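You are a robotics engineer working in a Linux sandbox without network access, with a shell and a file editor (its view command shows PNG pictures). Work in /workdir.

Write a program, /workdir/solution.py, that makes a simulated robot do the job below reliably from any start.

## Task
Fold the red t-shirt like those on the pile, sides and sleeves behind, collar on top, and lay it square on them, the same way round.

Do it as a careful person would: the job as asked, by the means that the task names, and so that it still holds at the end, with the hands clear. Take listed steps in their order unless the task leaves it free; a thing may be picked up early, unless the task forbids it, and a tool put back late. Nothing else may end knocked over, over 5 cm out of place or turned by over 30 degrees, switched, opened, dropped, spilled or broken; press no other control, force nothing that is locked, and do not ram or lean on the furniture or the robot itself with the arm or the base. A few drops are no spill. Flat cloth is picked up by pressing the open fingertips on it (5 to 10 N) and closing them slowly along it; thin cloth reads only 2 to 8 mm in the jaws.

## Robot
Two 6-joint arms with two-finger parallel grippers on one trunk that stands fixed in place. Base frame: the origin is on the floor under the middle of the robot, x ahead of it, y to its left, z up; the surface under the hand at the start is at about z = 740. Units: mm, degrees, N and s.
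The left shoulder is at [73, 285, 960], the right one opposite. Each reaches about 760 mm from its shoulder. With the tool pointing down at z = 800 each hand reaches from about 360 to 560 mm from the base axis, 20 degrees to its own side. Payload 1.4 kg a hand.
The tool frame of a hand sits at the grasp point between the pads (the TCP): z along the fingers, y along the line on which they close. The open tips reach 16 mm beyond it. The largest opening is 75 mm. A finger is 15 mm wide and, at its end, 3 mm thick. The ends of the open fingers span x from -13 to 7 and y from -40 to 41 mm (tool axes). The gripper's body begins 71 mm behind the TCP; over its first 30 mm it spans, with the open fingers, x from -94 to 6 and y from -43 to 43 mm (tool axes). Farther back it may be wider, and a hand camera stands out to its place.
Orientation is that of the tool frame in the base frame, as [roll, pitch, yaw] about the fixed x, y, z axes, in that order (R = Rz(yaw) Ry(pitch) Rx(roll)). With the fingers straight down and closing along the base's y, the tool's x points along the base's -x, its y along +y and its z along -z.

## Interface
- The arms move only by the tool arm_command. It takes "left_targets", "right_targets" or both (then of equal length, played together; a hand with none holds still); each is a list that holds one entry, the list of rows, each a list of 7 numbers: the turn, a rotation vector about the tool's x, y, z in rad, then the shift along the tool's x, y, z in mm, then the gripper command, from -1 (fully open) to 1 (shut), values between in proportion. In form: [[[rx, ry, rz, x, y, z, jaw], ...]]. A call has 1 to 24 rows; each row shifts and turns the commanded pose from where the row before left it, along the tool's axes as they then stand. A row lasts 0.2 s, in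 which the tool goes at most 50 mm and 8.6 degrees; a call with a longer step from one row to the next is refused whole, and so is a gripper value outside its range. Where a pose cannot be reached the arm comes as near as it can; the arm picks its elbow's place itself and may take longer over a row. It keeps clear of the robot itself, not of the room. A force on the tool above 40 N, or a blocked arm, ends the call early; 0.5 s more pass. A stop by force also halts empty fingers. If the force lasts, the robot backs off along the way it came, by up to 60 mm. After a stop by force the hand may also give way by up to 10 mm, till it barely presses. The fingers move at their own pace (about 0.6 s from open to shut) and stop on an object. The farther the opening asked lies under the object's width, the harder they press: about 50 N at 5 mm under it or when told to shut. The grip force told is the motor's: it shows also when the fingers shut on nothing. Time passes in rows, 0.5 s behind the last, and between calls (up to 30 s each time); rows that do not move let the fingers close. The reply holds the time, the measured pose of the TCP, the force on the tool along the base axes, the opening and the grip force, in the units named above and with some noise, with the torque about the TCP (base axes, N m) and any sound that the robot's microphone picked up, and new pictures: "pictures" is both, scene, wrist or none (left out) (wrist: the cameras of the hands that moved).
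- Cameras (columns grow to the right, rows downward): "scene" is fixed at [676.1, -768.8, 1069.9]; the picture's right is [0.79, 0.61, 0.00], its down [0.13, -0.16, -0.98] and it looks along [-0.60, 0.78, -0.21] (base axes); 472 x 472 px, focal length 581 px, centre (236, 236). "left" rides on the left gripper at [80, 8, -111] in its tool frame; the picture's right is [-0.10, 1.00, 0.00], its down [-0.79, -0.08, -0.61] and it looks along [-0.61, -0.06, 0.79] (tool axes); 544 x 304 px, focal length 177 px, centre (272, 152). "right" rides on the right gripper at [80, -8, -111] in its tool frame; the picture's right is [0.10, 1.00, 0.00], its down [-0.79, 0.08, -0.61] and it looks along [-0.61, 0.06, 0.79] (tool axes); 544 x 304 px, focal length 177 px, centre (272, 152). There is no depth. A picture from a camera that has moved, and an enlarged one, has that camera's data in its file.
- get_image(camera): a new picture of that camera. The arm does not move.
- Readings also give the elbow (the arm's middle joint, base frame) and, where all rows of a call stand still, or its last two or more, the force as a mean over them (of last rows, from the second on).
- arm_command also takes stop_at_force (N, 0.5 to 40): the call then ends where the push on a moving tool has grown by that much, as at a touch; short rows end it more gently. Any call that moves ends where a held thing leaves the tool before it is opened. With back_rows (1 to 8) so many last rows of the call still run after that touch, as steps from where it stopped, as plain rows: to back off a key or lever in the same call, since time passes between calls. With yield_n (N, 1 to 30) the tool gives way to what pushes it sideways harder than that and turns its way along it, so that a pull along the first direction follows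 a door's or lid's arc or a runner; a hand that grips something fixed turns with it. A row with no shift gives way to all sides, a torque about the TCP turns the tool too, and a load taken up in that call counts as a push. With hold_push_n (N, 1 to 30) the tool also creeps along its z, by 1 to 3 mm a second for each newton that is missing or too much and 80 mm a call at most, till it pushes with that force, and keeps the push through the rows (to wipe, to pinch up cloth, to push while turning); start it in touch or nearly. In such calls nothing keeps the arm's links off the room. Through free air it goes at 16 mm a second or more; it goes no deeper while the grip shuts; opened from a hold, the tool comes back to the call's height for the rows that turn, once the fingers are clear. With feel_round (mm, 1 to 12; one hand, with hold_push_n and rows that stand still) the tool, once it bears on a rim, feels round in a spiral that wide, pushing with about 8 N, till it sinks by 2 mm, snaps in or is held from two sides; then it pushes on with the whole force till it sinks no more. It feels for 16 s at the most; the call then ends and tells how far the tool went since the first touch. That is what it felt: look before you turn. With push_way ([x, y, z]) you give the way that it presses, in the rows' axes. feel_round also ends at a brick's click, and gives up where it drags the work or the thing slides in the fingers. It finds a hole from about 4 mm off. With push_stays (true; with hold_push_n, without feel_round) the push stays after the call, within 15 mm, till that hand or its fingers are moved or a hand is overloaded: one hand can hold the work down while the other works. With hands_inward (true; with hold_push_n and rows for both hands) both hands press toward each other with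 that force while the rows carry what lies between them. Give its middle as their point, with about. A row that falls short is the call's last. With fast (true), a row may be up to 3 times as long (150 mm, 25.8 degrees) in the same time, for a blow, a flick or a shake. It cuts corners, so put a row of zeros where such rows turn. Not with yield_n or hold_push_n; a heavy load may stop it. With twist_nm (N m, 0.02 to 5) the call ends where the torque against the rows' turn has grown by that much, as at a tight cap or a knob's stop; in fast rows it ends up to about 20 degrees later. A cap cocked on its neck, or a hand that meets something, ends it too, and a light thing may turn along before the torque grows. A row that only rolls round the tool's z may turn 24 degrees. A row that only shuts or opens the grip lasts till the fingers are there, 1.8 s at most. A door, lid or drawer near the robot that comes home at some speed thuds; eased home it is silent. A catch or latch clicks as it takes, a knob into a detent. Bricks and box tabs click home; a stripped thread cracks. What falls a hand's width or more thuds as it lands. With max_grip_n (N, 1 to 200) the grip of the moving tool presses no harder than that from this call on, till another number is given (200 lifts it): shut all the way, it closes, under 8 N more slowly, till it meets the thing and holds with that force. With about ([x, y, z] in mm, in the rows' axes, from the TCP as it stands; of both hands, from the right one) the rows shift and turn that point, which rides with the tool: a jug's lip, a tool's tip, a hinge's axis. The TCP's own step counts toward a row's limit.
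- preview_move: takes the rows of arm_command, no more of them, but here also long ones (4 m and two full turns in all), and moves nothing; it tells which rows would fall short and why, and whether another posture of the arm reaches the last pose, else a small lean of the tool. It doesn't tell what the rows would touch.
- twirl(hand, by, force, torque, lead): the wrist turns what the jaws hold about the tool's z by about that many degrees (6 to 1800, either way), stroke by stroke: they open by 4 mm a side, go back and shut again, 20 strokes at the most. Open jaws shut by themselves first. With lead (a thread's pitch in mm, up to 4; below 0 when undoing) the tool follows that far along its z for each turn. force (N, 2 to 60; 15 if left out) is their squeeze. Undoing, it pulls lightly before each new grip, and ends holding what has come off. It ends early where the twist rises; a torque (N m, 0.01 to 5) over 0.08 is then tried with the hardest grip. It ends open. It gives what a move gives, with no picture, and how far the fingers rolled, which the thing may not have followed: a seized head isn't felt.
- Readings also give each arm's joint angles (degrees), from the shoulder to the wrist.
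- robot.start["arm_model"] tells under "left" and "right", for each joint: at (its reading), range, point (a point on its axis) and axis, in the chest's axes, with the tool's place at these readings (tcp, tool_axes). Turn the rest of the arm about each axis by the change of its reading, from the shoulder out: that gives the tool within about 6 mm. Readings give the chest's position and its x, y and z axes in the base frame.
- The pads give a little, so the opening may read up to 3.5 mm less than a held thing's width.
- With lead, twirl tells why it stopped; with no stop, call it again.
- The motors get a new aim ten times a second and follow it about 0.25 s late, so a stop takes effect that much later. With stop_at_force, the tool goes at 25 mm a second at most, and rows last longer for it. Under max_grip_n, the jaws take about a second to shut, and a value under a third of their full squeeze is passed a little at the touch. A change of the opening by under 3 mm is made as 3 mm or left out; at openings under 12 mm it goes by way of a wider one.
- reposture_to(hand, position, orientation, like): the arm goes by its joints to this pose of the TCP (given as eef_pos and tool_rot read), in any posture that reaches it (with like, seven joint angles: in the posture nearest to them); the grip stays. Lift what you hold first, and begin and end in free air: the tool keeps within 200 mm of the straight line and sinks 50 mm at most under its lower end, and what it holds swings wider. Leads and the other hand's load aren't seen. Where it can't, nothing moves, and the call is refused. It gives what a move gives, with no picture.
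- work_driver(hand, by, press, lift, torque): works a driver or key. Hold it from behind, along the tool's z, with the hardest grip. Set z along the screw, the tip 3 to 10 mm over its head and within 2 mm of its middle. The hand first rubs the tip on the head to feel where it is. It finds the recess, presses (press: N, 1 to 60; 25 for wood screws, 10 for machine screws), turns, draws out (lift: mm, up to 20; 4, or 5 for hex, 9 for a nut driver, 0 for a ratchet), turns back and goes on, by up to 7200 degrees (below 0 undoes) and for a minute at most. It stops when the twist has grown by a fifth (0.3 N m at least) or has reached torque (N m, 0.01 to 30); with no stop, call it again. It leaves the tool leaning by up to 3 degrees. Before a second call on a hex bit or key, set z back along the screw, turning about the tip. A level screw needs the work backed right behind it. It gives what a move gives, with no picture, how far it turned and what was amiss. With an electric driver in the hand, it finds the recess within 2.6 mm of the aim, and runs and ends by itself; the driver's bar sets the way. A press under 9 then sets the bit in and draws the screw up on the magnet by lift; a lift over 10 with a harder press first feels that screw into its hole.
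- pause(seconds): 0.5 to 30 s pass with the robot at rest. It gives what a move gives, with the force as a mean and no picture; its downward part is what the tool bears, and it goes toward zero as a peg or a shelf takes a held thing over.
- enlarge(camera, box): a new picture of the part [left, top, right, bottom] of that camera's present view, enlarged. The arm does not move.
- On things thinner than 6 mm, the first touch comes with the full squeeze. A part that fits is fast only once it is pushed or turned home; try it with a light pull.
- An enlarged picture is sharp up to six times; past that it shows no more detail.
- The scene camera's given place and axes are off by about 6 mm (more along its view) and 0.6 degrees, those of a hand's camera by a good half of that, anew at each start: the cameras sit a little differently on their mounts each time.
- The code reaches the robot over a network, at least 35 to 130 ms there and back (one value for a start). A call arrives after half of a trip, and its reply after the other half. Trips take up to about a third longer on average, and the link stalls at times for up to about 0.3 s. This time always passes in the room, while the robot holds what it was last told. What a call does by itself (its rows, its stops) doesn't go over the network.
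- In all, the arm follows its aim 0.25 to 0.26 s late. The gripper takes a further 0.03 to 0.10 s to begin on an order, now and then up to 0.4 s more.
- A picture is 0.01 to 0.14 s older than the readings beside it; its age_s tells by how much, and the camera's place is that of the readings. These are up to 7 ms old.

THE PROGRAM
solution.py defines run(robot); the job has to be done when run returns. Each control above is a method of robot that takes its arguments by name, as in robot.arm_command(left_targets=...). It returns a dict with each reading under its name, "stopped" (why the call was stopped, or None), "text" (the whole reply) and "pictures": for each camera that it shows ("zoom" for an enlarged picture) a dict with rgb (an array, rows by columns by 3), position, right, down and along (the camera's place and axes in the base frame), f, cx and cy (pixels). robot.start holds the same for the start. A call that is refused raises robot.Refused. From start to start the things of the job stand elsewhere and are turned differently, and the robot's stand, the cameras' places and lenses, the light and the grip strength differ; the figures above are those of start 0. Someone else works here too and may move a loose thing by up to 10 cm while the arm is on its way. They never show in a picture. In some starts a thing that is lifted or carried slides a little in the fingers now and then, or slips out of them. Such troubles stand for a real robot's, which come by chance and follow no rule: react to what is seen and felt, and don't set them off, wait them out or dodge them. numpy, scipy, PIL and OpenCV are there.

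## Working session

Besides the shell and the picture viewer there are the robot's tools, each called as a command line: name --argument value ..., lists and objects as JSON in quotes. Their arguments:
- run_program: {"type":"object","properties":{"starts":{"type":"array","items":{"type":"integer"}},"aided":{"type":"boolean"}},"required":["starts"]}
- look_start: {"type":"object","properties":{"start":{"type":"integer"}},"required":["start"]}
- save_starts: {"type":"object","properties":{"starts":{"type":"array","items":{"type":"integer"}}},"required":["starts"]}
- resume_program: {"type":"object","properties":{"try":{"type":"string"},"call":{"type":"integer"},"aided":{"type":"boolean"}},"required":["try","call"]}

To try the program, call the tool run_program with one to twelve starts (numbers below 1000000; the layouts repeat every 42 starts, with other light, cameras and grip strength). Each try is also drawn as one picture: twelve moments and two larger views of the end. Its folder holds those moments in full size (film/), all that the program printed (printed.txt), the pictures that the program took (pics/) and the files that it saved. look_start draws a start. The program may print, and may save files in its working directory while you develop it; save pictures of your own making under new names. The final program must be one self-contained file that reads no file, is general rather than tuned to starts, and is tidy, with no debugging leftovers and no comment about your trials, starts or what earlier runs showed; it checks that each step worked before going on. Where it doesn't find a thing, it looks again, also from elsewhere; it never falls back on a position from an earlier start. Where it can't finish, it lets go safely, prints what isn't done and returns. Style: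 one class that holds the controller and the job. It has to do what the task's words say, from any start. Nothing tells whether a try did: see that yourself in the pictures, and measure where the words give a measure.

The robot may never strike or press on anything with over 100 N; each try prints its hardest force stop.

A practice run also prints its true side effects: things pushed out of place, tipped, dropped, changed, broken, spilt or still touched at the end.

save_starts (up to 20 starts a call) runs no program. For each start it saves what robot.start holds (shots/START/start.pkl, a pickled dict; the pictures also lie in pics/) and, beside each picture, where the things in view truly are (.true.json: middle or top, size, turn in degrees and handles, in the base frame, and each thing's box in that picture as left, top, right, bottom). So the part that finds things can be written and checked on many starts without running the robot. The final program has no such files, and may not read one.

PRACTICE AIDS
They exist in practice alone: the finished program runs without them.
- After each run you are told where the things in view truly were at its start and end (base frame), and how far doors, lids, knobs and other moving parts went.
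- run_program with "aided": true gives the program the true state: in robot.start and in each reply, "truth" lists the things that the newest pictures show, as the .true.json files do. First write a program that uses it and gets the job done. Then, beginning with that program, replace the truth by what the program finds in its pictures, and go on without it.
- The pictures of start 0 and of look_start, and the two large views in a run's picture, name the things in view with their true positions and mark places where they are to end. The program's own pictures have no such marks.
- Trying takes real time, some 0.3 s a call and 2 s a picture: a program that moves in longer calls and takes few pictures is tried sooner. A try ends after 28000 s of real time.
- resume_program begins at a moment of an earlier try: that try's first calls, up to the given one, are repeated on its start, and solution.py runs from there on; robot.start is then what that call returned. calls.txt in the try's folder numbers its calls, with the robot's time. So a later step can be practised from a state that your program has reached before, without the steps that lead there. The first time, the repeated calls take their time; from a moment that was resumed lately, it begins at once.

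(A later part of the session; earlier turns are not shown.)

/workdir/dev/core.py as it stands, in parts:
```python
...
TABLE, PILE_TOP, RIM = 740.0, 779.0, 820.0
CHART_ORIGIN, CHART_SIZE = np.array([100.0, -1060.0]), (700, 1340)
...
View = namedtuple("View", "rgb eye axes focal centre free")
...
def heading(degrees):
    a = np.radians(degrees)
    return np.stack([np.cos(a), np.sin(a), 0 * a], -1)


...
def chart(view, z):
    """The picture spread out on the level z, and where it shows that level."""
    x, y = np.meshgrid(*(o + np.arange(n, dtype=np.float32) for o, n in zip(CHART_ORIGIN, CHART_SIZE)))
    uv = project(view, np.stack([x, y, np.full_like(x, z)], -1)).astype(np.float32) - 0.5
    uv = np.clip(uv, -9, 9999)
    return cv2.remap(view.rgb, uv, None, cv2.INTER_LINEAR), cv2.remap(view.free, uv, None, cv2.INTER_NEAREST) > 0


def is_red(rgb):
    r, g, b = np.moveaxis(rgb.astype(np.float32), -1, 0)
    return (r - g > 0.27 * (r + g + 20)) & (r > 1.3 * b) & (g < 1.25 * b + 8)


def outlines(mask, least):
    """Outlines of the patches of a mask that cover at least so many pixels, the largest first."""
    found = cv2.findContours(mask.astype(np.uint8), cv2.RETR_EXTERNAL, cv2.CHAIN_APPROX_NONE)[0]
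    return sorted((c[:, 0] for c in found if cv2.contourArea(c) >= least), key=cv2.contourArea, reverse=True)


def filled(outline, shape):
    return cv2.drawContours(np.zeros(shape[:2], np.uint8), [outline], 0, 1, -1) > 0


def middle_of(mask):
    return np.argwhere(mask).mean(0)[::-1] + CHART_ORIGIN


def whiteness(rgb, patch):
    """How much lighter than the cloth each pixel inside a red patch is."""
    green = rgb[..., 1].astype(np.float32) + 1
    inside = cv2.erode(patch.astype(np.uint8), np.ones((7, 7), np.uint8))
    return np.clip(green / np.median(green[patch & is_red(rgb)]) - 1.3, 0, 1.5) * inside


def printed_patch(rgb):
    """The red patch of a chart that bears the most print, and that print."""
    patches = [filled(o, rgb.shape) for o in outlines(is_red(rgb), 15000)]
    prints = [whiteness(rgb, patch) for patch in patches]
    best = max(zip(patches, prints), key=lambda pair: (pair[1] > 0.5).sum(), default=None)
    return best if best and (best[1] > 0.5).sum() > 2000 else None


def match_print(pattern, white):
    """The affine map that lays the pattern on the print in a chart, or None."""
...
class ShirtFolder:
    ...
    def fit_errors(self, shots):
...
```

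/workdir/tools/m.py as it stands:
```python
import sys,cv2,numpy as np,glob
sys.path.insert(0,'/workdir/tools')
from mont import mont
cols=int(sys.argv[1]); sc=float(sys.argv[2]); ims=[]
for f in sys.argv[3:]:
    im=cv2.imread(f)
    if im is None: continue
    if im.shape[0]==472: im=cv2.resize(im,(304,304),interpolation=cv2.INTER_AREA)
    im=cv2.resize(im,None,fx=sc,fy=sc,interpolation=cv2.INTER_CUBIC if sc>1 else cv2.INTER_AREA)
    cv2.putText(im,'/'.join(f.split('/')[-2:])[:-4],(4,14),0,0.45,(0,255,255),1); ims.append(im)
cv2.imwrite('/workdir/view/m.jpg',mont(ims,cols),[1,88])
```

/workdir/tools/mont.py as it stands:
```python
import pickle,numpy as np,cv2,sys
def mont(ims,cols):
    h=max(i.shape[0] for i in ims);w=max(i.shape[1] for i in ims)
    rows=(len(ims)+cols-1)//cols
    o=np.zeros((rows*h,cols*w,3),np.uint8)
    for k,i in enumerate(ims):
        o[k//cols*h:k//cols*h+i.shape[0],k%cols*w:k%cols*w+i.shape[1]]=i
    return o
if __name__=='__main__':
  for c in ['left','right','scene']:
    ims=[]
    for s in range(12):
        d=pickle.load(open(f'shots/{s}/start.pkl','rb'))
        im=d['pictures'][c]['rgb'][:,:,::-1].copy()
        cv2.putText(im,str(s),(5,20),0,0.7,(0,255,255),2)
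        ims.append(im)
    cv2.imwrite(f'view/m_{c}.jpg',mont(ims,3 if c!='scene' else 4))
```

run_program --starts '[72,73,74,75,76,77,78,79,80,81,82,83]' --aided true

```text
start 72: the program ran to its end; ended at 55 s after 28 calls; force stops 0; side effects: none; picture: runs/012_start72/film.png
truly, at the start (base frame, mm): red t-shirt middle [444.0, -332.0, 776.0], its own corners (two of the hem, then the upper outer ends) [[413.0, -259.0, 745.0], [444.0, -324.0, 745.0], [367.0, -411.0, 745.0], [498.0, -255.0, 745.0]], the middle of its top edge [449.0, -420.0, 749.0], 20% lying open; folded red t-shirt middle [362.0, -36.0, 771.0], turned -83.0 degrees; folded red t-shirt middle [373.0, -27.0, 750.0], turned -86.0 degrees; shirt basket middle [434.0, -332.0, 780.0], turned -161.0 degrees
truly, at the end (base frame, mm): red t-shirt middle [444.0, -332.0, 776.0], its own corners (two of the hem, then the upper outer ends) [[413.0, -259.0, 745.0], [444.0, -324.0, 745.0], [367.0, -411.0, 745.0], [498.0, -255.0, 745.0]], the middle of its top edge [449.0, -420.0, 749.0], 20% lying open; shirt basket middle [434.0, -332.0, 780.0], turned -161.0 degrees; folded red t-shirt middle [362.0, -36.0, 771.0], turned -83.0 degrees; folded red t-shirt middle [373.0, -27.0, 750.0], turned -86.0 degrees

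start 73: the program ran to its end; ended at 52 s after 28 calls; force stops 0; side effects: none; picture: runs/012_start73/film.png
truly, at the start (base frame, mm): red t-shirt middle [465.0, -341.0, 776.0], its own corners (two of the hem, then the upper outer ends) [[490.0, -266.0, 745.0], [471.0, -336.0, 745.0], [355.0, -350.0, 745.0], [557.0, -319.0, 745.0]], the middle of its top edge [412.0, -411.0, 749.0], 21% lying open; folded red t-shirt middle [354.0, -16.0, 771.0], turned -95.0 degrees; folded red t-shirt middle [364.0, -18.0, 750.0], turned -98.0 degrees; shirt basket middle [457.0, -335.0, 780.0], turned 158.0 degrees
truly, at the end (base frame, mm): red t-shirt middle [465.0, -341.0, 776.0], its own corners (two of the hem, then the upper outer ends) [[490.0, -266.0, 745.0], [471.0, -336.0, 745.0], [355.0, -350.0, 745.0], [557.0, -319.0, 745.0]], the middle of its top edge [412.0, -411.0, 749.0], 21% lying open; shirt basket middle [457.0, -335.0, 780.0], turned 158.0 degrees; folded red t-shirt middle [354.0, -16.0, 771.0], turned -95.0 degrees; folded red t-shirt middle [364.0, -18.0, 750.0], turned -98.0 degrees

start 74: the program ran to its end; ended at 51 s after 28 calls; force stops 0; side effects: none; picture: runs/012_start74/film.png
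truly, at the start (base frame, mm): red t-shirt middle [451.0, -322.0, 776.0], its own corners (two of the hem, then the upper outer ends) [[435.0, -244.0, 745.0], [453.0, -314.0, 745.0], [360.0, -384.0, 745.0], [519.0, -257.0, 745.0]], the middle of its top edge [439.0, -408.0, 749.0], 21% lying open; shirt basket middle [441.0, -320.0, 780.0], turned -172.0 degrees; folded red t-shirt middle [347.0, 2.0, 771.0], turned -85.0 degrees; folded red t-shirt middle [359.0, 10.0, 750.0], turned -87.0 degrees
truly, at the end (base frame, mm): red t-shirt middle [451.0, -322.0, 776.0], its own corners (two of the hem, then the upper outer ends) [[435.0, -244.0, 745.0], [453.0, -314.0, 745.0], [360.0, -384.0, 745.0], [519.0, -257.0, 745.0]], the middle of its top edge [439.0, -408.0, 749.0], 21% lying open; shirt basket middle [441.0, -320.0, 780.0], turned -172.0 degrees; folded red t-shirt middle [347.0, 2.0, 771.0], turned -85.0 degrees; folded red t-shirt middle [359.0, 10.0, 750.0], turned -87.0 degrees

start 75: the program ran to its end; ended at 51 s after 28 calls; force stops 0; side effects: none; picture: runs/012_start75/film.png
truly, at the start (base frame, mm): red t-shirt middle [390.0, -297.0, 776.0], its own corners (two of the hem, then the upper outer ends) [[379.0, -218.0, 745.0], [392.0, -290.0, 745.0], [295.0, -353.0, 745.0], [462.0, -237.0, 745.0]], the middle of its top edge [372.0, -383.0, 749.0], 20% lying open; shirt basket middle [380.0, -295.0, 780.0], turned -176.0 degrees; folded red t-shirt middle [349.0, -28.0, 771.0], turned -86.0 degrees; folded red t-shirt middle [361.0, -21.0, 750.0], turned -88.0 degrees
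truly, at the end (base frame, mm): red t-shirt middle [390.0, -297.0, 776.0], its own corners (two of the hem, then the upper outer ends) [[379.0, -218.0, 745.0], [392.0, -290.0, 745.0], [295.0, -353.0, 745.0], [462.0, -237.0, 745.0]], the middle of its top edge [372.0, -383.0, 749.0], 20% lying open; shirt basket middle [380.0, -295.0, 780.0], turned -176.0 degrees; folded red t-shirt middle [349.0, -28.0, 771.0], turned -86.0 degrees; folded red t-shirt middle [361.0, -21.0, 750.0], turned -88.0 degrees

start 76: the program ran to its end; ended at 151 s after 86 calls; force stops 0; side effects: none; picture: runs/012_start76/film.png
truly, at the start (base frame, mm): red t-shirt middle [453.0, -323.0, 776.0], its own corners (two of the hem, then the upper outer ends) [[469.0, -245.0, 745.0], [458.0, -317.0, 745.0], [345.0, -346.0, 745.0], [541.0, -290.0, 745.0]], the middle of its top edge [408.0, -399.0, 749.0], 20% lying open; folded red t-shirt middle [358.0, -9.0, 771.0], turned -93.0 degrees; folded red t-shirt middle [368.0, -9.0, 750.0], turned -95.0 degrees; shirt basket middle [444.0, -318.0, 780.0], turned 165.0 degrees
truly, at the end (base frame, mm): red t-shirt middle [504.0, -472.0, 757.0], its own corners (two of the hem, then the upper outer ends) [[587.0, -512.0, 741.0], [572.0, -522.0, 769.0], [281.0, -563.0, 753.0], [645.0, -375.0, 741.0]], the middle of its top edge [515.0, -539.0, 752.0], 34% lying open; folded red t-shirt middle [350.0, 6.0, 771.0], turned -97.0 degrees; folded red t-shirt middle [368.0, -8.0, 750.0], turned -95.0 degrees

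start 77: the program ran to its end; ended at 53 s after 28 calls; force stops 0; side effects: none; picture: runs/012_start77/film.png
truly, at the start (base frame, mm): red t-shirt middle [425.0, -319.0, 776.0], its own corners (two of the hem, then the upper outer ends) [[418.0, -240.0, 745.0], [428.0, -312.0, 745.0], [328.0, -372.0, 745.0], [500.0, -262.0, 745.0]], the middle of its top edge [404.0, -404.0, 749.0], 20% lying open; folded red t-shirt middle [364.0, -43.0, 771.0], turned -83.0 degrees; folded red t-shirt middle [375.0, -33.0, 750.0], turned -85.0 degrees; shirt basket middle [416.0, -317.0, 780.0], turned -178.0 degrees
truly, at the end (base frame, mm): red t-shirt middle [425.0, -319.0, 776.0], its own corners (two of the hem, then the upper outer ends) [[418.0, -240.0, 745.0], [428.0, -312.0, 745.0], [328.0, -372.0, 745.0], [500.0, -262.0, 745.0]], the middle of its top edge [404.0, -404.0, 749.0], 20% lying open; shirt basket middle [416.0, -317.0, 780.0], turned -178.0 degrees; folded red t-shirt middle [364.0, -43.0, 771.0], turned -83.0 degrees; folded red t-shirt middle [375.0, -33.0, 750.0], turned -85.0 degrees

start 78: the program ran to its end; ended at 51 s after 28 calls; force stops 0; side effects: none; picture: runs/012_start78/film.png
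truly, at the start (base frame, mm): red t-shirt middle [416.0, -276.0, 776.0], its own corners (two of the hem, then the upper outer ends) [[417.0, -197.0, 745.0], [420.0, -269.0, 745.0], [314.0, -317.0, 745.0], [497.0, -227.0, 745.0]], the middle of its top edge [386.0, -358.0, 749.0], 21% lying open; shirt basket middle [407.0, -272.0, 780.0], turned 176.0 degrees; folded red t-shirt middle [361.0, 0.0, 771.0], turned -91.0 degrees; folded red t-shirt middle [371.0, 2.0, 750.0], turned -93.0 degrees
truly, at the end (base frame, mm): red t-shirt middle [416.0, -276.0, 776.0], its own corners (two of the hem, then the upper outer ends) [[417.0, -197.0, 745.0], [420.0, -269.0, 745.0], [314.0, -317.0, 745.0], [497.0, -227.0, 745.0]], the middle of its top edge [386.0, -358.0, 749.0], 21% lying open; shirt basket middle [407.0, -272.0, 780.0], turned 176.0 degrees; folded red t-shirt middle [361.0, 0.0, 771.0], turned -91.0 degrees; folded red t-shirt middle [371.0, 2.0, 750.0], turned -93.0 degrees

start 79: the program ran to its end; ended at 52 s after 28 calls; force stops 0; side effects: none; picture: runs/012_start79/film.png
truly, at the start (base frame, mm): red t-shirt middle [463.0, -330.0, 776.0], its own corners (two of the hem, then the upper outer ends) [[454.0, -251.0, 745.0], [466.0, -322.0, 745.0], [368.0, -384.0, 745.0], [537.0, -270.0, 745.0]], the middle of its top edge [444.0, -415.0, 749.0], 21% lying open; folded red t-shirt middle [357.0, -12.0, 771.0], turned -81.0 degrees; folded red t-shirt middle [368.0, 0.0, 750.0], turned -83.0 degrees; shirt basket middle [453.0, -327.0, 780.0], turned -177.0 degrees
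truly, at the end (base frame, mm): red t-shirt middle [463.0, -330.0, 776.0], its own corners (two of the hem, then the upper outer ends) [[454.0, -251.0, 745.0], [466.0, -322.0, 745.0], [368.0, -384.0, 745.0], [537.0, -270.0, 745.0]], the middle of its top edge [444.0, -415.0, 749.0], 21% lying open; shirt basket middle [453.0, -327.0, 780.0], turned -177.0 degrees; folded red t-shirt middle [357.0, -12.0, 771.0], turned -81.0 degrees; folded red t-shirt middle [368.0, 0.0, 750.0], turned -83.0 degrees

start 80: the program ran to its end; ended at 51 s after 28 calls; force stops 0; side effects: none; picture: runs/012_start80/film.png
truly, at the start (base frame, mm): red t-shirt middle [450.0, -309.0, 776.0], its own corners (two of the hem, then the upper outer ends) [[425.0, -234.0, 745.0], [452.0, -301.0, 745.0], [368.0, -383.0, 745.0], [510.0, -236.0, 745.0]], the middle of its top edge [450.0, -397.0, 749.0], 21% lying open; shirt basket middle [440.0, -308.0, 780.0], turned -165.0 degrees; folded red t-shirt middle [347.0, -21.0, 771.0], turned -84.0 degrees; folded red t-shirt middle [359.0, -12.0, 750.0], turned -86.0 degrees
truly, at the end (base frame, mm): red t-shirt middle [450.0, -309.0, 776.0], its own corners (two of the hem, then the upper outer ends) [[425.0, -234.0, 745.0], [452.0, -301.0, 745.0], [368.0, -383.0, 745.0], [510.0, -236.0, 745.0]], the middle of its top edge [450.0, -397.0, 749.0], 21% lying open; shirt basket middle [440.0, -308.0, 780.0], turned -165.0 degrees; folded red t-shirt middle [347.0, -21.0, 771.0], turned -84.0 degrees; folded red t-shirt middle [359.0, -12.0, 750.0], turned -86.0 degrees

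start 81: the program ran to its end; ended at 51 s after 28 calls; force stops 0; side effects: none; picture: runs/012_start81/film.png
truly, at the start (base frame, mm): red t-shirt middle [391.0, -300.0, 776.0], its own corners (two of the hem, then the upper outer ends) [[378.0, -221.0, 745.0], [394.0, -292.0, 745.0], [298.0, -359.0, 745.0], [462.0, -237.0, 745.0]], the middle of its top edge [376.0, -386.0, 749.0], 20% lying open; folded red t-shirt middle [347.0, -18.0, 771.0], turned -86.0 degrees; folded red t-shirt middle [359.0, -12.0, 750.0], turned -88.0 degrees; shirt basket middle [381.0, -298.0, 780.0], turned -174.0 degrees
truly, at the end (base frame, mm): red t-shirt middle [391.0, -300.0, 776.0], its own corners (two of the hem, then the upper outer ends) [[378.0, -221.0, 745.0], [394.0, -292.0, 745.0], [298.0, -359.0, 745.0], [462.0, -237.0, 745.0]], the middle of its top edge [376.0, -386.0, 749.0], 20% lying open; shirt basket middle [381.0, -298.0, 780.0], turned -174.0 degrees; folded red t-shirt middle [347.0, -18.0, 771.0], turned -86.0 degrees; folded red t-shirt middle [359.0, -12.0, 750.0], turned -88.0 degrees

start 82: the program ran to its end; ended at 52 s after 28 calls; force stops 0; side effects: none; picture: runs/012_start82/film.png
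truly, at the start (base frame, mm): red t-shirt middle [392.0, -348.0, 776.0], its own corners (two of the hem, then the upper outer ends) [[387.0, -269.0, 745.0], [396.0, -341.0, 745.0], [294.0, -398.0, 745.0], [469.0, -293.0, 745.0]], the middle of its top edge [369.0, -433.0, 749.0], 20% lying open; folded red t-shirt middle [352.0, 2.0, 771.0], turned -93.0 degrees; shirt basket middle [383.0, -345.0, 780.0], turned -180.0 degrees; folded red t-shirt middle [362.0, 3.0, 750.0], turned -95.0 degrees
truly, at the end (base frame, mm): red t-shirt middle [392.0, -348.0, 776.0], its own corners (two of the hem, then the upper outer ends) [[387.0, -269.0, 745.0], [396.0, -341.0, 745.0], [294.0, -398.0, 745.0], [469.0, -293.0, 745.0]], the middle of its top edge [369.0, -433.0, 749.0], 20% lying open; shirt basket middle [383.0, -345.0, 780.0], turned -180.0 degrees; folded red t-shirt middle [352.0, 2.0, 771.0], turned -93.0 degrees; folded red t-shirt middle [362.0, 3.0, 750.0], turned -95.0 degrees

start 83: the program ran to its end; ended at 52 s after 28 calls; force stops 0; side effects: none; picture: runs/012_start83/film.png
truly, at the start (base frame, mm): red t-shirt middle [398.0, -325.0, 776.0], its own corners (two of the hem, then the upper outer ends) [[389.0, -246.0, 745.0], [401.0, -317.0, 745.0], [302.0, -379.0, 745.0], [471.0, -266.0, 745.0]], the middle of its top edge [379.0, -410.0, 749.0], 21% lying open; folded red t-shirt middle [350.0, 4.0, 771.0], turned -92.0 degrees; folded red t-shirt middle [360.0, 4.0, 750.0], turned -95.0 degrees; shirt basket middle [388.0, -322.0, 780.0], turned -177.0 degrees
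truly, at the end (base frame, mm): red t-shirt middle [398.0, -325.0, 776.0], its own corners (two of the hem, then the upper outer ends) [[389.0, -246.0, 745.0], [401.0, -317.0, 745.0], [302.0, -379.0, 745.0], [471.0, -266.0, 745.0]], the middle of its top edge [379.0, -410.0, 749.0], 21% lying open; shirt basket middle [388.0, -322.0, 780.0], turned -177.0 degrees; folded red t-shirt middle [350.0, 4.0, 771.0], turned -92.0 degrees; folded red t-shirt middle [360.0, 4.0, 750.0], turned -95.0 degrees
```

```bash
cd /workdir; cat runs/012_start72/log.txt; echo; cat runs/012_start76/log.txt; ls runs/012_start72 runs/012_start76
```

```text
Traceback (most recent call last):
  File "/workdir/dev/lab.py", line 41, in run
    try: cls(robot).job()
         ~~~~~~~~~~~~~~^^
  File "solution.py", line 23, in job
    mark=s.calibrate(); s.align(mark)
                        ~~~~~~~^^^^^^
  File "/workdir/dev/lab.py", line 26, in align
    P=s.things['pile']; s.off=level(mark-(np.array(P['centre'])-52*heading(P['yaw']+90)),0); s.say('off',s.off,'rms %.2f'%s.fit.fun[:-31].std(),len(s.fit.fun[:-31])//10,s.error['left'][:9],s.error['right'][:9])
                                    ~~~~^^~~~~~~~~~~~~~~~~~~~~~~~~~~~~~~~~~~~~~~~~~~~~~~
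TypeError: unsupported operand type(s) for -: 'NoneType' and 'float'

52 cal off [1.1 5.9 0. ] rms 0.31 9 [ 0.4 -0.2 -0.1 -0.4  2.6  2.   3.5  0.7 -3.2] [ 0.4 -0.   0.5  3.9  0.9  1.8 -1.4 -3.7 -1.6]
55 pile [-5.5  2.8  8. ] 0.7093887329101562
62 basket [-1.3 -2.9 40. ] -0.20785233273787185
80 aside [324.0, -838.0, 780.0] 115.0 [-1.6  3.3 40. ] -0.23731869946578854
91 heap corner 2 error [-10.1   9.1   1. ]
96 heap before [ 230.2 -781.6  761.3]
102 heap pinch [ 232.3 -788.2  752.8] 7.6 2.9 8.3
109 hang corner 3 error [ 67.7 123.5  -3.4]
113 hang span 426.5584898308407 16.5
116 lay1 lay 560 262 -325.2828369140625 1.921955958931432
127 flop open 0.61 [[322, -120, 748], [330, -263, 758], [271, -565, 741], [557, -226, 741], [441, -447, 742]]
133 shoulder before [ 498.6 -272.8  771.7] [ 284.9 -535.2  755.9]
135 shoulder pinch [ 497.9 -273.4  772.4] 13.4 0.0 41.8 [ 285.2 -535.4  746.8] 6.1 3.2 54.0
140 held [[356.0, -533.0, 741.0], [473.0, -547.0, 860.0], [447.0, -520.0, 1169.0], [518.0, -405.0, 741.0], [453.0, -544.0, 930.0]]
140 held lay 648 287.08235294117645 -290.2828369140625 7.107086204122349
151 flat open 0.34 [[588, -506, 741], [573, -516, 769], [282, -557, 753], [646, -369, 741], [516, -533, 752]]
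runs/012_start72:
01_cal.pkl
01_cal.png
02_cal.pkl
02_cal.png
03_cal.pkl
03_cal.png
04_cal.pkl
04_cal.png
05_cal.pkl
05_cal.png
06_cal.pkl
06_cal.png
07_cal.pkl
07_cal.png
08_cal.pkl
08_cal.png
09_cal.pkl
09_cal.png
10_cal.pkl
10_cal.png
11_cal.pkl
11_cal.png
12_cal.pkl
12_cal.png
calls.txt
film
film.png
log.txt
pics
printed.txt
solution.py
trace.txt

runs/012_start76:
01_cal.pkl
01_cal.png
02_cal.pkl
02_cal.png
03_cal.pkl
03_cal.png
04_cal.pkl
04_cal.png
05_cal.pkl
05_cal.png
06_cal.pkl
06_cal.png
07_cal.pkl
07_cal.png
08_cal.pkl
08_cal.png
09_cal.pkl
09_cal.png
10_cal.pkl
10_cal.png
11_cal.pkl
11_cal.png
12_cal.pkl
12_cal.png
13_pile.pkl
13_pile.png
14_basket.pkl
14_basket.png
15_basket.pkl
15_basket.png
16_aside.pkl
16_aside.png
17_aside.pkl
17_aside.png
18_heap.pkl
18_heap.png
19_hang.pkl
19_hang.png
20_hang.pkl
20_hang.png
21_flop.pkl
21_flop.png
22_held.pkl
22_held.png
23_held.pkl
23_held.png
24_flat.pkl
24_flat.png
calls.txt
film
film.png
log.txt
pics
printed.txt
solution.py
trace.txt
```

```bash
cd /workdir; cat > tools/cal4.py <<'E'
import sys,glob,pickle; sys.path[:0]=['/workdir/dev','/workdir/tools']
from core import *
np.set_printoptions(precision=2,suppress=True,linewidth=200)
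def load(f):
    d=pickle.load(open(f,'rb')); d['view']=View(**d['view']); return d
if __name__=='__main__':
  for n in sys.argv[1:]:
    shots=[]; line=''
    for f in sorted(glob.glob(f'runs/012_start{n}/*_cal.pkl')):
        d=load(f); rgb=chart(d['view'],PILE_TOP)[0]; found=printed_patch(rgb)
        patches=[filled(o,rgb.shape) for o in outlines(is_red(rgb),15000)]
        line+=' %s'%[(int(p.sum()/1000),int((whiteness(rgb,p)>.5).sum())) for p in patches]
        if found: shots.append((d['hand'],d['q'],d['view'],found[1]))
    print(n,line)
    white=sorted(shots,key=lambda shot:-shot[2].axes[2,2]**2)[0][3]
    pattern=cv2.getRectSubPix(white,(161,161),tuple(middle_of(white>.5)-CHART_ORIGIN))
    print('   ',[match_print(pattern,s[3]) is not None for s in shots])
E
python3 tools/cal4.py 72 73 74 76; python3 tools/m.py 4 0.75 runs/012_start72/*_cal.png
```

```text
72  [(32, 0)] [(34, 6171), (17, 6)] [(35, 6004), (26, 7)] [(25, 90), (24, 0)] [(30, 0), (22, 72)] [(32, 5583)] [(25, 0), (25, 0)] [(36, 6395)] [(34, 6879)] [(36, 6696), (24, 0)] [(35, 6731)] [(25, 0)]
    [True, True, True, True, True, True, True]
73  [(31, 0)] [(37, 6789), (17, 0)] [(44, 52), (40, 7037)] [(83, 0), (33, 0)] [(39, 6137), (33, 30)] [(35, 6513)] [(26, 0), (25, 0)] [(26, 0)] [(32, 6258)] [(35, 6261), (24, 0)] [(34, 6237)] [(27, 0)]
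    [True, True, True, True, True, True, True]
74  [(29, 0)] [(34, 6545), (21, 0)] [(34, 6187), (25, 0)] [(23, 8), (22, 0)] [(30, 0), (22, 0)] [(32, 5785)] [(28, 0), (27, 0)] [(39, 6103)] [(36, 6597)] [(37, 6546), (25, 10)] [(36, 6291)] [(28, 0)]
    [True, True, True, True, True, True, True]
76  [(41, 6893)] [(34, 6281), (19, 0)] [(35, 6311), (32, 11)] [(38, 9), (27, 0)] [(40, 6778), (36, 30)] [(31, 5498)] [(28, 0), (25, 0)] [(36, 5476)] [(37, 6778)] [(36, 6223), (24, 0)] [(35, 6359)] [(37, 0)]
    [True, True, True, True, True, True, True, True, True]
```

View /workdir/view/m.jpg

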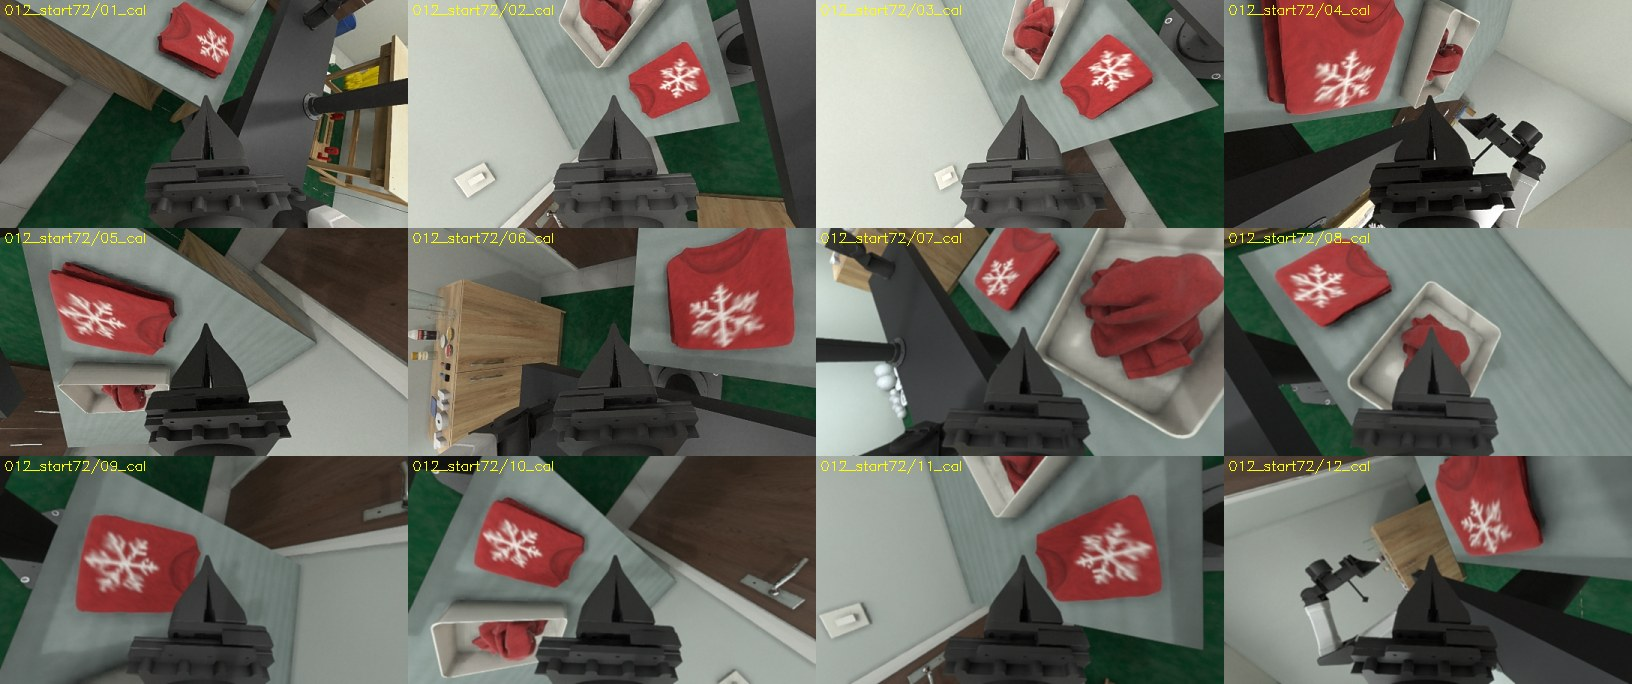

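```bash
cd /workdir; python3 - <<'E'
p='/workdir/dev/core.py'; s=open(p).read()
s=s.replace("""    patches = [filled(o, rgb.shape) for o in outlines(is_red(rgb), 15000)]
    prints""","""    patches = [filled(o, rgb.shape) for o in outlines(closed(is_red(rgb), 25), 15000)]
    prints""")
s=s.replace("""def middle_of(mask):""","""def disc(size):
    return cv2.getStructuringElement(cv2.MORPH_ELLIPSE, (size, size))


def closed(mask, size):
    return cv2.morphologyEx(mask.astype(np.uint8), cv2.MORPH_CLOSE, disc(size)) > 0


def middle_of(mask):""")
open(p,'w').write(s)
E
cat > tools/cal5.py <<'E'
from cal4 import *
import time
class S(ShirtFolder):
    def __init__(s): pass
for n in range(72,84):
    shots=[]; line=''
    for f in sorted(glob.glob(f'runs/012_start{n}/*_cal.pkl')):
        d=load(f); rgb=chart(d['view'],PILE_TOP)[0]; found=printed_patch(rgb); line+='+' if found else '-'
        if found: shots.append((d['hand'],d['q'],d['view'],found[1]))
    s=S(); t=time.time(); m=s.fit_errors(shots); P=d['things']['pile']
    print(n,line,len(s.fit.fun[:-31])//10,'%.2f'%s.fit.fun[:-31].std(),None if m is None else m-(np.array(P['centre'])-52*heading(P['yaw']+90)),s.fit.x[33:],'%.1fs'%(time.time()-t))
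E
python3 tools/cal5.py; python3 tools/m.py 4 0.75 runs/012_start76/1[3-9]*.png runs/012_start76/2*.png
```

```text
72 ++++++++++++ 12 0.33 [1.78 1.56 6.24] [ 0.01  0.06 -0.05  0.03] 0.8s
73 ++++++++++++ 12 0.37 [ 1.82 -1.19  6.06] [ 0.04 -0.04  0.03  0.03] 1.3s
74 -+++++++++++ 10 0.34 [-0.96  3.28  6.57] [-0.    0.01  0.   -0.01] 1.1s
75 -+++++++++++ 10 0.36 [1.22 7.39 5.76] [ 0.02 -0.06  0.06  0.01] 1.2s
76 ++++++++++++ 12 0.37 [0.35 4.94 6.84] [-0.01 -0.05  0.04 -0.03] 1.5s
77 ++++++++++++ 11 0.35 [ 1.1  -2.35  5.23] [ 0.04  0.02 -0.02  0.03] 1.3s
78 ++++++++++++ 12 0.30 [ 1.71 -5.    5.3 ] [-0.02 -0.05  0.04 -0.02] 0.9s
79 ++++++++++++ 11 0.30 [0.22 4.39 6.31] [ 0.03 -0.04  0.    0.04] 1.3s
80 ++++++++++++ 11 0.30 [-0.01 -1.54  6.01] [ 0.02 -0.03  0.04  0.02] 1.3sTraceback (most recent call last):
  File "/workdir/tools/cal5.py", line 11, in <module>
    print(n,line,len(s.fit.fun[:-31])//10,'%.2f'%s.fit.fun[:-31].std(),None if m is None else m-(np.array(P['centre'])-52*heading(P['yaw']+90)),s.fit.x[33:],'%.1fs'%(time.time()-t))
                     ^^^^^
AttributeError: 'S' object has no attribute 'fit'
```

View /workdir/view/m.jpg

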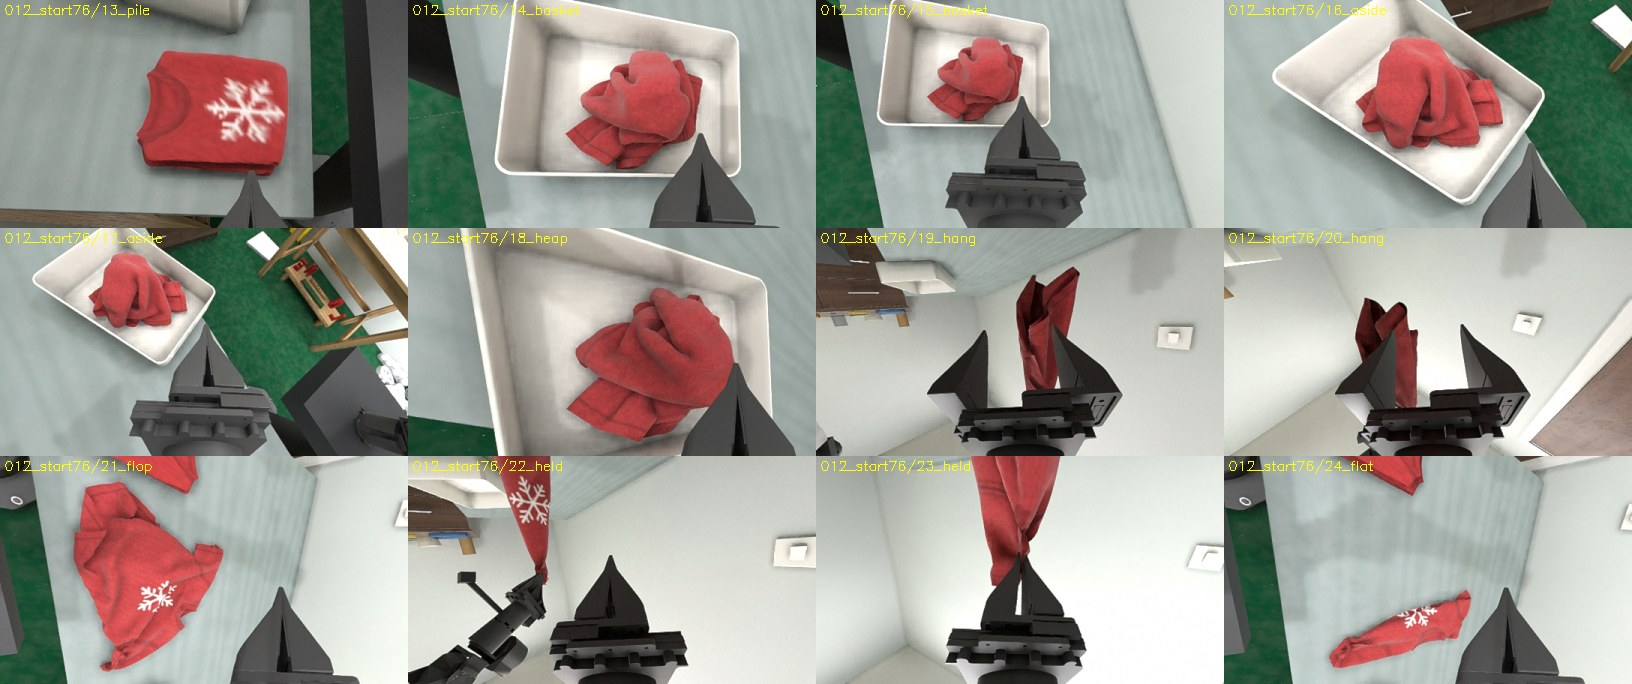

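```bash
cd /workdir; grep -E " (heap|hang) " runs/012_start76/trace.txt | cut -c1-300; python3 tools/cal4.py 81 82 83;  python3 tools/m.py 4 0.75 runs/012_start81/*_cal.png; ls runs | tail -30 | tr '\n' ' '
```

```text
49 arm heap 83.6 243 L [353, -62, 1029] [0.1, -1.0, 2.4] 74.9 0.1 R [299, -654, 965] [0.9, 0.0, -0.5] 0.0 41.8 | [[396.0, -810.0, 745.0], [333.0, -848.0, 745.0], [240.0, -779.0, 745.0], [408.0, -894.0, 745.0]] [239.0, -862.0, 749.0] 0.21 
50 arm heap 89.0 249 L [353, -62, 1028] [0.3, -0.7, -0.1] 74.9 0.0 R [330, -766, 877] [-0.6, 1.7, 1.3] 0.0 42.0 | [[396.0, -810.0, 745.0], [333.0, -848.0, 745.0], [240.0, -779.0, 745.0], [408.0, -894.0, 745.0]] [239.0, -862.0, 749.0] 0.21 
51 arm heap 90.6 253 L [353, -62, 1028] [-0.4, 0.0, 0.5] 74.9 0.1 R [302, -833, 937] [0.7, -0.6, 0.7] 0.0 41.3 | [[396.0, -810.0, 745.0], [333.0, -848.0, 745.0], [240.0, -779.0, 745.0], [408.0, -894.0, 745.0]] [239.0, -862.0, 749.0] 0.21 
52 get heap 90.6 254 L [353, -62, 1028] [-0.4, 0.0, 0.5] 74.9 0.1 R [302, -833, 937] [0.7, -0.6, 0.7] 0.0 41.3 | [[396.0, -810.0, 745.0], [333.0, -848.0, 745.0], [240.0, -779.0, 745.0], [408.0, -894.0, 745.0]] [239.0, -862.0, 749.0] 0.21 
53 enl heap 90.6 254 L [353, -62, 1028] [-0.4, 0.0, 0.5] 74.9 0.1 R [302, -833, 937] [0.7, -0.6, 0.7] 0.0 41.3 | [[396.0, -810.0, 745.0], [333.0, -848.0, 745.0], [240.0, -779.0, 745.0], [408.0, -894.0, 745.0]] [239.0, -862.0, 749.0] 0.21 
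54 arm heap 93.9 258 L [353, -62, 1028] [0.1, 0.0, -0.1] 74.9 0.0 R [232, -784, 876] [1.8, -2.6, 0.6] 44.4 0.1 | [[396.0, -810.0, 745.0], [333.0, -848.0, 745.0], [240.0, -779.0, 745.0], [408.0, -894.0, 745.0]] [239.0, -862.0, 749.0] 0.21 
55 arm heap 95.1 267 L [353, -62, 1028] [-0.2, 0.3, 1.0] 74.9 0.1 R [228, -780, 757] [-1.0, 0.6, 0.1] 44.4 0.0 | [[396.0, -810.0, 745.0], [333.0, -848.0, 745.0], [240.0, -779.0, 745.0], [408.0, -894.0, 745.0]] [239.0, -862.0, 749.0] 0.21 
56 arm heap 95.8 280 L [353, -62, 1028] [0.6, -0.6, 0.9] 74.9 0.1 R [230, -782, 761] [0.5, -1.6, -0.5] 44.4 0.1 | [[396.0, -810.0, 745.0], [333.0, -848.0, 745.0], [240.0, -779.0, 745.0], [408.0, -894.0, 745.0]] [239.0, -862.0, 749.0] 0.21 
57 arm heap 102.4 391 L [353, -62, 1028] [0.7, 0.0, 0.7] 74.9 0.0 R [232, -788, 753] [0.0, 0.6, 7.6] 2.9 8.3 | [[397.0, -811.0, 745.0], [334.0, -849.0, 745.0], [236.0, -785.0, 744.0], [409.0, -895.0, 745.0]] [239.0, -863.0, 749.0] 0.2 
58 arm heap 107.8 466 L [353, -61, 1028] [0.3, 0.0, -0.2] 74.9 0.0 R [472, -205, 1352] [-0.4, -1.3, -2.0] 2.8 7.2 | [[540.0, -118.0, 920.0], [495.0, -228.0, 1067.0], [467.0, -228.0, 1343.0], [502.0, -215.0, 920.0]] [456.0, -143.0, 1142.0] 0.09 
59 get hang 107.8 468 L [353, -61, 1028] [0.3, 0.0, -0.2] 74.9 0.0 R [472, -205, 1352] [-0.4, -1.3, -2.0] 2.8 7.2 | [[540.0, -114.0, 920.0], [499.0, -226.0, 1067.0], [467.0, -228.0, 1343.0], [510.0, -211.0, 920.0]] [454.0, -143.0, 1141.0] 0.1 
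60 arm hang 109.2 490 L [478, -55, 917] [0.2, 0.3, 1.5] 74.9 0.2 R [472, -206, 1352] [-1.7, -0.6, -1.5] 2.8 6.9 | [[525.0, -157.0, 911.0], [492.0, -252.0, 1069.0], [467.0, -228.0, 1343.0], [497.0, -253.0, 921.0]] [445.0, -162.0, 1138.0] 0.09 
61 get hang 109.2 491 L [478, -55, 917] [0.2, 0.3, 1.5] 74.9 0.2 R [472, -206, 1352] [-1.7, -0.6, -1.5] 2.8 6.9 | [[519.0, -161.0, 910.0], [492.0, -255.0, 1070.0], [467.0, -228.0, 1343.0], [497.0, -258.0, 922.0]] [442.0, -166.0, 1138.0] 0.09 
62 arm hang 111.0 508 L [511, -262, 941] [-0.9, 2.7, 0.3] 60.0 0.0 R [472, -205, 1352] [-0.9, 0.5, -1.0] 2.8 7.3 | [[540.0, -221.0, 928.0], [489.0, -266.0, 1073.0], [467.0, -228.0, 1343.0], [491.0, -278.0, 928.0]] [451.0, -168.0, 1136.0] 0.1 
63 arm hang 113.3 535 L [511, -263, 940] [0.0, -0.7, -0.5] 16.5 51.5 R [472, -205, 1353] [-0.1, -0.9, -0.7] 2.8 6.9 | [[519.0, -237.0, 921.0], [488.0, -269.0, 1074.0], [466.0, -228.0, 1343.0], [505.0, -278.0, 928.0]] [454.0, -166.0, 1137.0] 0.09 
81  [(29, 0)] [(34, 6740)] [(35, 6721), (27, 0)] [(37, 0), (30, 0)] [(30, 0), (30, 0)] [(33, 6049)] [(26, 0), (23, 0)] [(38, 6298)] [(36, 6908)] [(36, 6415), (24, 0)] [(35, 6555)] [(29, 0)]
    [False, True, True, False, False, True, True, True, True, True, True, True]
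82  [(31, 0)] [(35, 6587)] [(36, 6679), (23, 197)] [(43, 1), (30, 0)] [(33, 0), (29, 0)] [(35, 6123)] [(30, 0), (21, 0)] [(40, 6664)] [(31, 5977)] [(36, 6321), (33, 13)] [(35, 6161)] [(23, 0)]
    [True, True, True, False, True, True, True, True, True, True, True, True]
83  [(28, 0)] [(33, 6709), (15, 0)] [(33, 6336), (23, 0)] [(20, 0), (20, 0)] [(28, 0), (20, 0)] [(32, 5793)] [(28, 0), (26, 0)] [(40, 6749)] [(35, 6763)] [(36, 6591), (27, 0)] [(35, 6492)] [(28, 0)]
    [True, True, True, True, True, True, False, True, True, True, True, True]
010_start54 010_start55 010_start56 010_start57 010_start58 010_start59 011_start60 011_start61 011_start62 011_start63 011_start64 011_start65 011_start66 011_start67 011_start68 011_start69 011_start70 011_start71 012_start72 012_start73 012_start74 012_start75 012_start76 012_start77 012_start78 012_start79 012_start80 012_start81 012_start82 012_start83 
```

View /workdir/view/m.jpg

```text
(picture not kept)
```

```bash
cd /workdir; cat runs/011_start60/solution.py | head -70
```

```text
import sys; sys.path.insert(0,'/workdir/dev')
from base import *
def close(b,hs,push=7):
    paths={}
    for h in hs:
        p,R=b.pose(h); j=b.jaw[h]
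        paths[h]=[(p,R,x) for x in (j,j+(1-j)*.33,j+(1-j)*.66,1.0,1.0)]
    b.play(paths,hold_push_n=push)
    for h in hs:
        b.tell(h,'shut')
        if b.st[h+'_grip_force']<25: b.grip(h,1.0); b.tell(h,'shut again')
def pinch(b,h,p,R,opening=45,z0=764,hover=830):
    b.jaw[h]=jawv(opening)
    (b.route({h:[(V(p[0],p[1],hover),R)]}) if b.pose(h)[0][2]<880 else b.swing({h:(V(p[0],p[1],max(hover,850)),bend(h,V(p[0],p[1],max(hover,850)),R))}))
    b.route({h:[(V(p[0],p[1],z0),R)]},step=30); b.tell(h,'above')
    close(b,[h])
def zoom(b,h,tag,pts):
    c=b.pic(h,tag); D=np.array(pts)-c['position']; z=D@c['along']
    u=272+177*(D@c['right'])/z; v=152+177*(D@c['down'])/z
    if os.getcwd().startswith('/tmp'): return
    b.pic(h,tag+'z',[max(0,u.min()-10),max(0,v.min()-10),min(544,u.max()+10),min(304,v.max()+10)])
def air(b,h,target,tag,lift=10):
    b.pic(h); c=np.array(b.truth()['own_corners'][target])+[0,0,lift]
    R=easy(h,c,90); b.jaw[h]=-1.0
    pre=c-120*R[:,2]-[0,0,10]; b.swing({h:(pre,bend(h,pre,R))}); b.pic(h,tag+'1')
    c=np.array(b.truth()['own_corners'][target])+[0,0,lift]
    b.jaw[h]=jawv(55)
    b.route({h:[(c-40*R[:,2]-[0,0,20],R),(c+3*R[:,2],R)]}); b.pic(h,tag+'2'); print('corner',b.truth()['own_corners'][target]); b.tell(h,'at')
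    b.grip(h,1.0); b.tell(h,'shut')
def top(b,tag,zoomed=True):
    b.jaw['right']=1.0
    b.swing({'right':viewpoint('right',box((400,-370),210,240),b.q('right'))}); zoom(b,'right',tag,box((400,-370),210,240)); print(tag,b.truth())
def job(robot):
    b=Base(robot); k=b.start_no%12
    b.pic('right','a0'); b.pic('left','a0l')
    B=b.truth('shirt basket'); yaw=(B['yaw']+90)%180-90
    P=[t for t in b.st['truth'] if t['name'].startswith('folded')]; P=max(P,key=lambda t:t['centre'][2])
    park={'left':(V(300,330,980),tool(0,5)),'right':(V(300,-550,980),tool(-40,5))}
    b.jaw.update(left=1.0,right=1.0)
    c=np.array(B['centre'])
    b.swing({'left':(V(300,150,980),tool(-30,5)),'right':viewpoint('right',box(c,130,110,770),b.q('right'),zmin=920)}); zoom(b,'right','b',box(c,130,110,770))
    T=b.truth(); C=np.array(T['own_corners']); cen=np.array(T['centre'])
    p=C[2]+12*heading(yaw)-14*heading(yaw+90); R=tool(yaw,0)
    pinch(b,'right',p,R,z0=768,hover=900)
    b.route({'right':[(V(p[0],p[1],950),R),(V(400,-290,1200),tool(0,50)),(V(450,-200,1385),tool(15,90))]}); b.tell('right','up')
    if b.st['right_opening']<1: return
    b.swing({'left':viewpoint('left',column(470,-200,920,1300),b.q('left'),eye=V(300,200,1100),keep=(V(470,-200,0),170))}); zoom(b,'left','h',column(470,-200,920,1300))
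    hem=k>=9
    air(b,'left',0 if hem else 3,'g')
    if b.st['left_opening']<1: return
    pl,Rl=b.pose('left')
    b.route({'right':[(V(400,-380,1250),tool(-10,80))],'left':[(V(450,-130,1150),tool(-48,90))]})
    b.grip('right',-1.0)
    g=np.array(B['centre'])+113*heading(yaw+90); g[2]=805
    R=tool(yaw,20); b.jaw['right']=jawv(44)
    b.route({'right':[(V(300,-450,1150),tool(-30,50)),(V(g[0]-30,g[1]-120,960),R)],'left':[(V(460,-40,1300),tool(-40,90)),(V(470,10,1400),tool(-35,90))]})
    b.route({'right':[(g+[0,0,60],R),(g,R)]}); b.grip('right',1.0); b.tell('right','basket')
    g2=V(370,-745,807); b.line({'right':[(g2,tool(-8,22))]}); b.tell('right','aside')
    b.jaw['right']=jawv(40); b.route({'right':[(g2,tool(-8,22)),(g2+[0,0,70],tool(-8,22))]},step=25); b.jaw['right']=1.0
    b.swing({'right':viewpoint('right',column(485,0,930,1330,60),b.q('right'),eye=V(230,-330,1050),keep=(V(480,0,0),170))}); zoom(b,'right','k',column(485,0,930,1330,60)); print(b.truth())
    air(b,'right',1 if hem else 2,'m')
    if b.st['right_opening']<1: return
    yl=P['centre'][1]-(190 if hem else 135); w=190 if hem else 350
    def both(x,z,t,dy=0):
        pl=V(x,yl+dy,z); pr=V(x,yl+dy-w,z)
        return {'left':(pl,easy('left',pl,t)),'right':(pr,easy('right',pr,t))}
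    def two(ws,**kw): b.route({h:[a[h] for a in ws] for h in SIDE},**kw)
    two([both(430,1230,80,60)])
    p,R=b.pose('right'); b.go('right',p-[0,140,0],R,step=10,stop_at_force=4); b.tell('left','spread'); b.tell('right','spread')
    w=np.linalg.norm(b.pose('left')[0]-b.pose('right')[0])-8; print('w',w)
```

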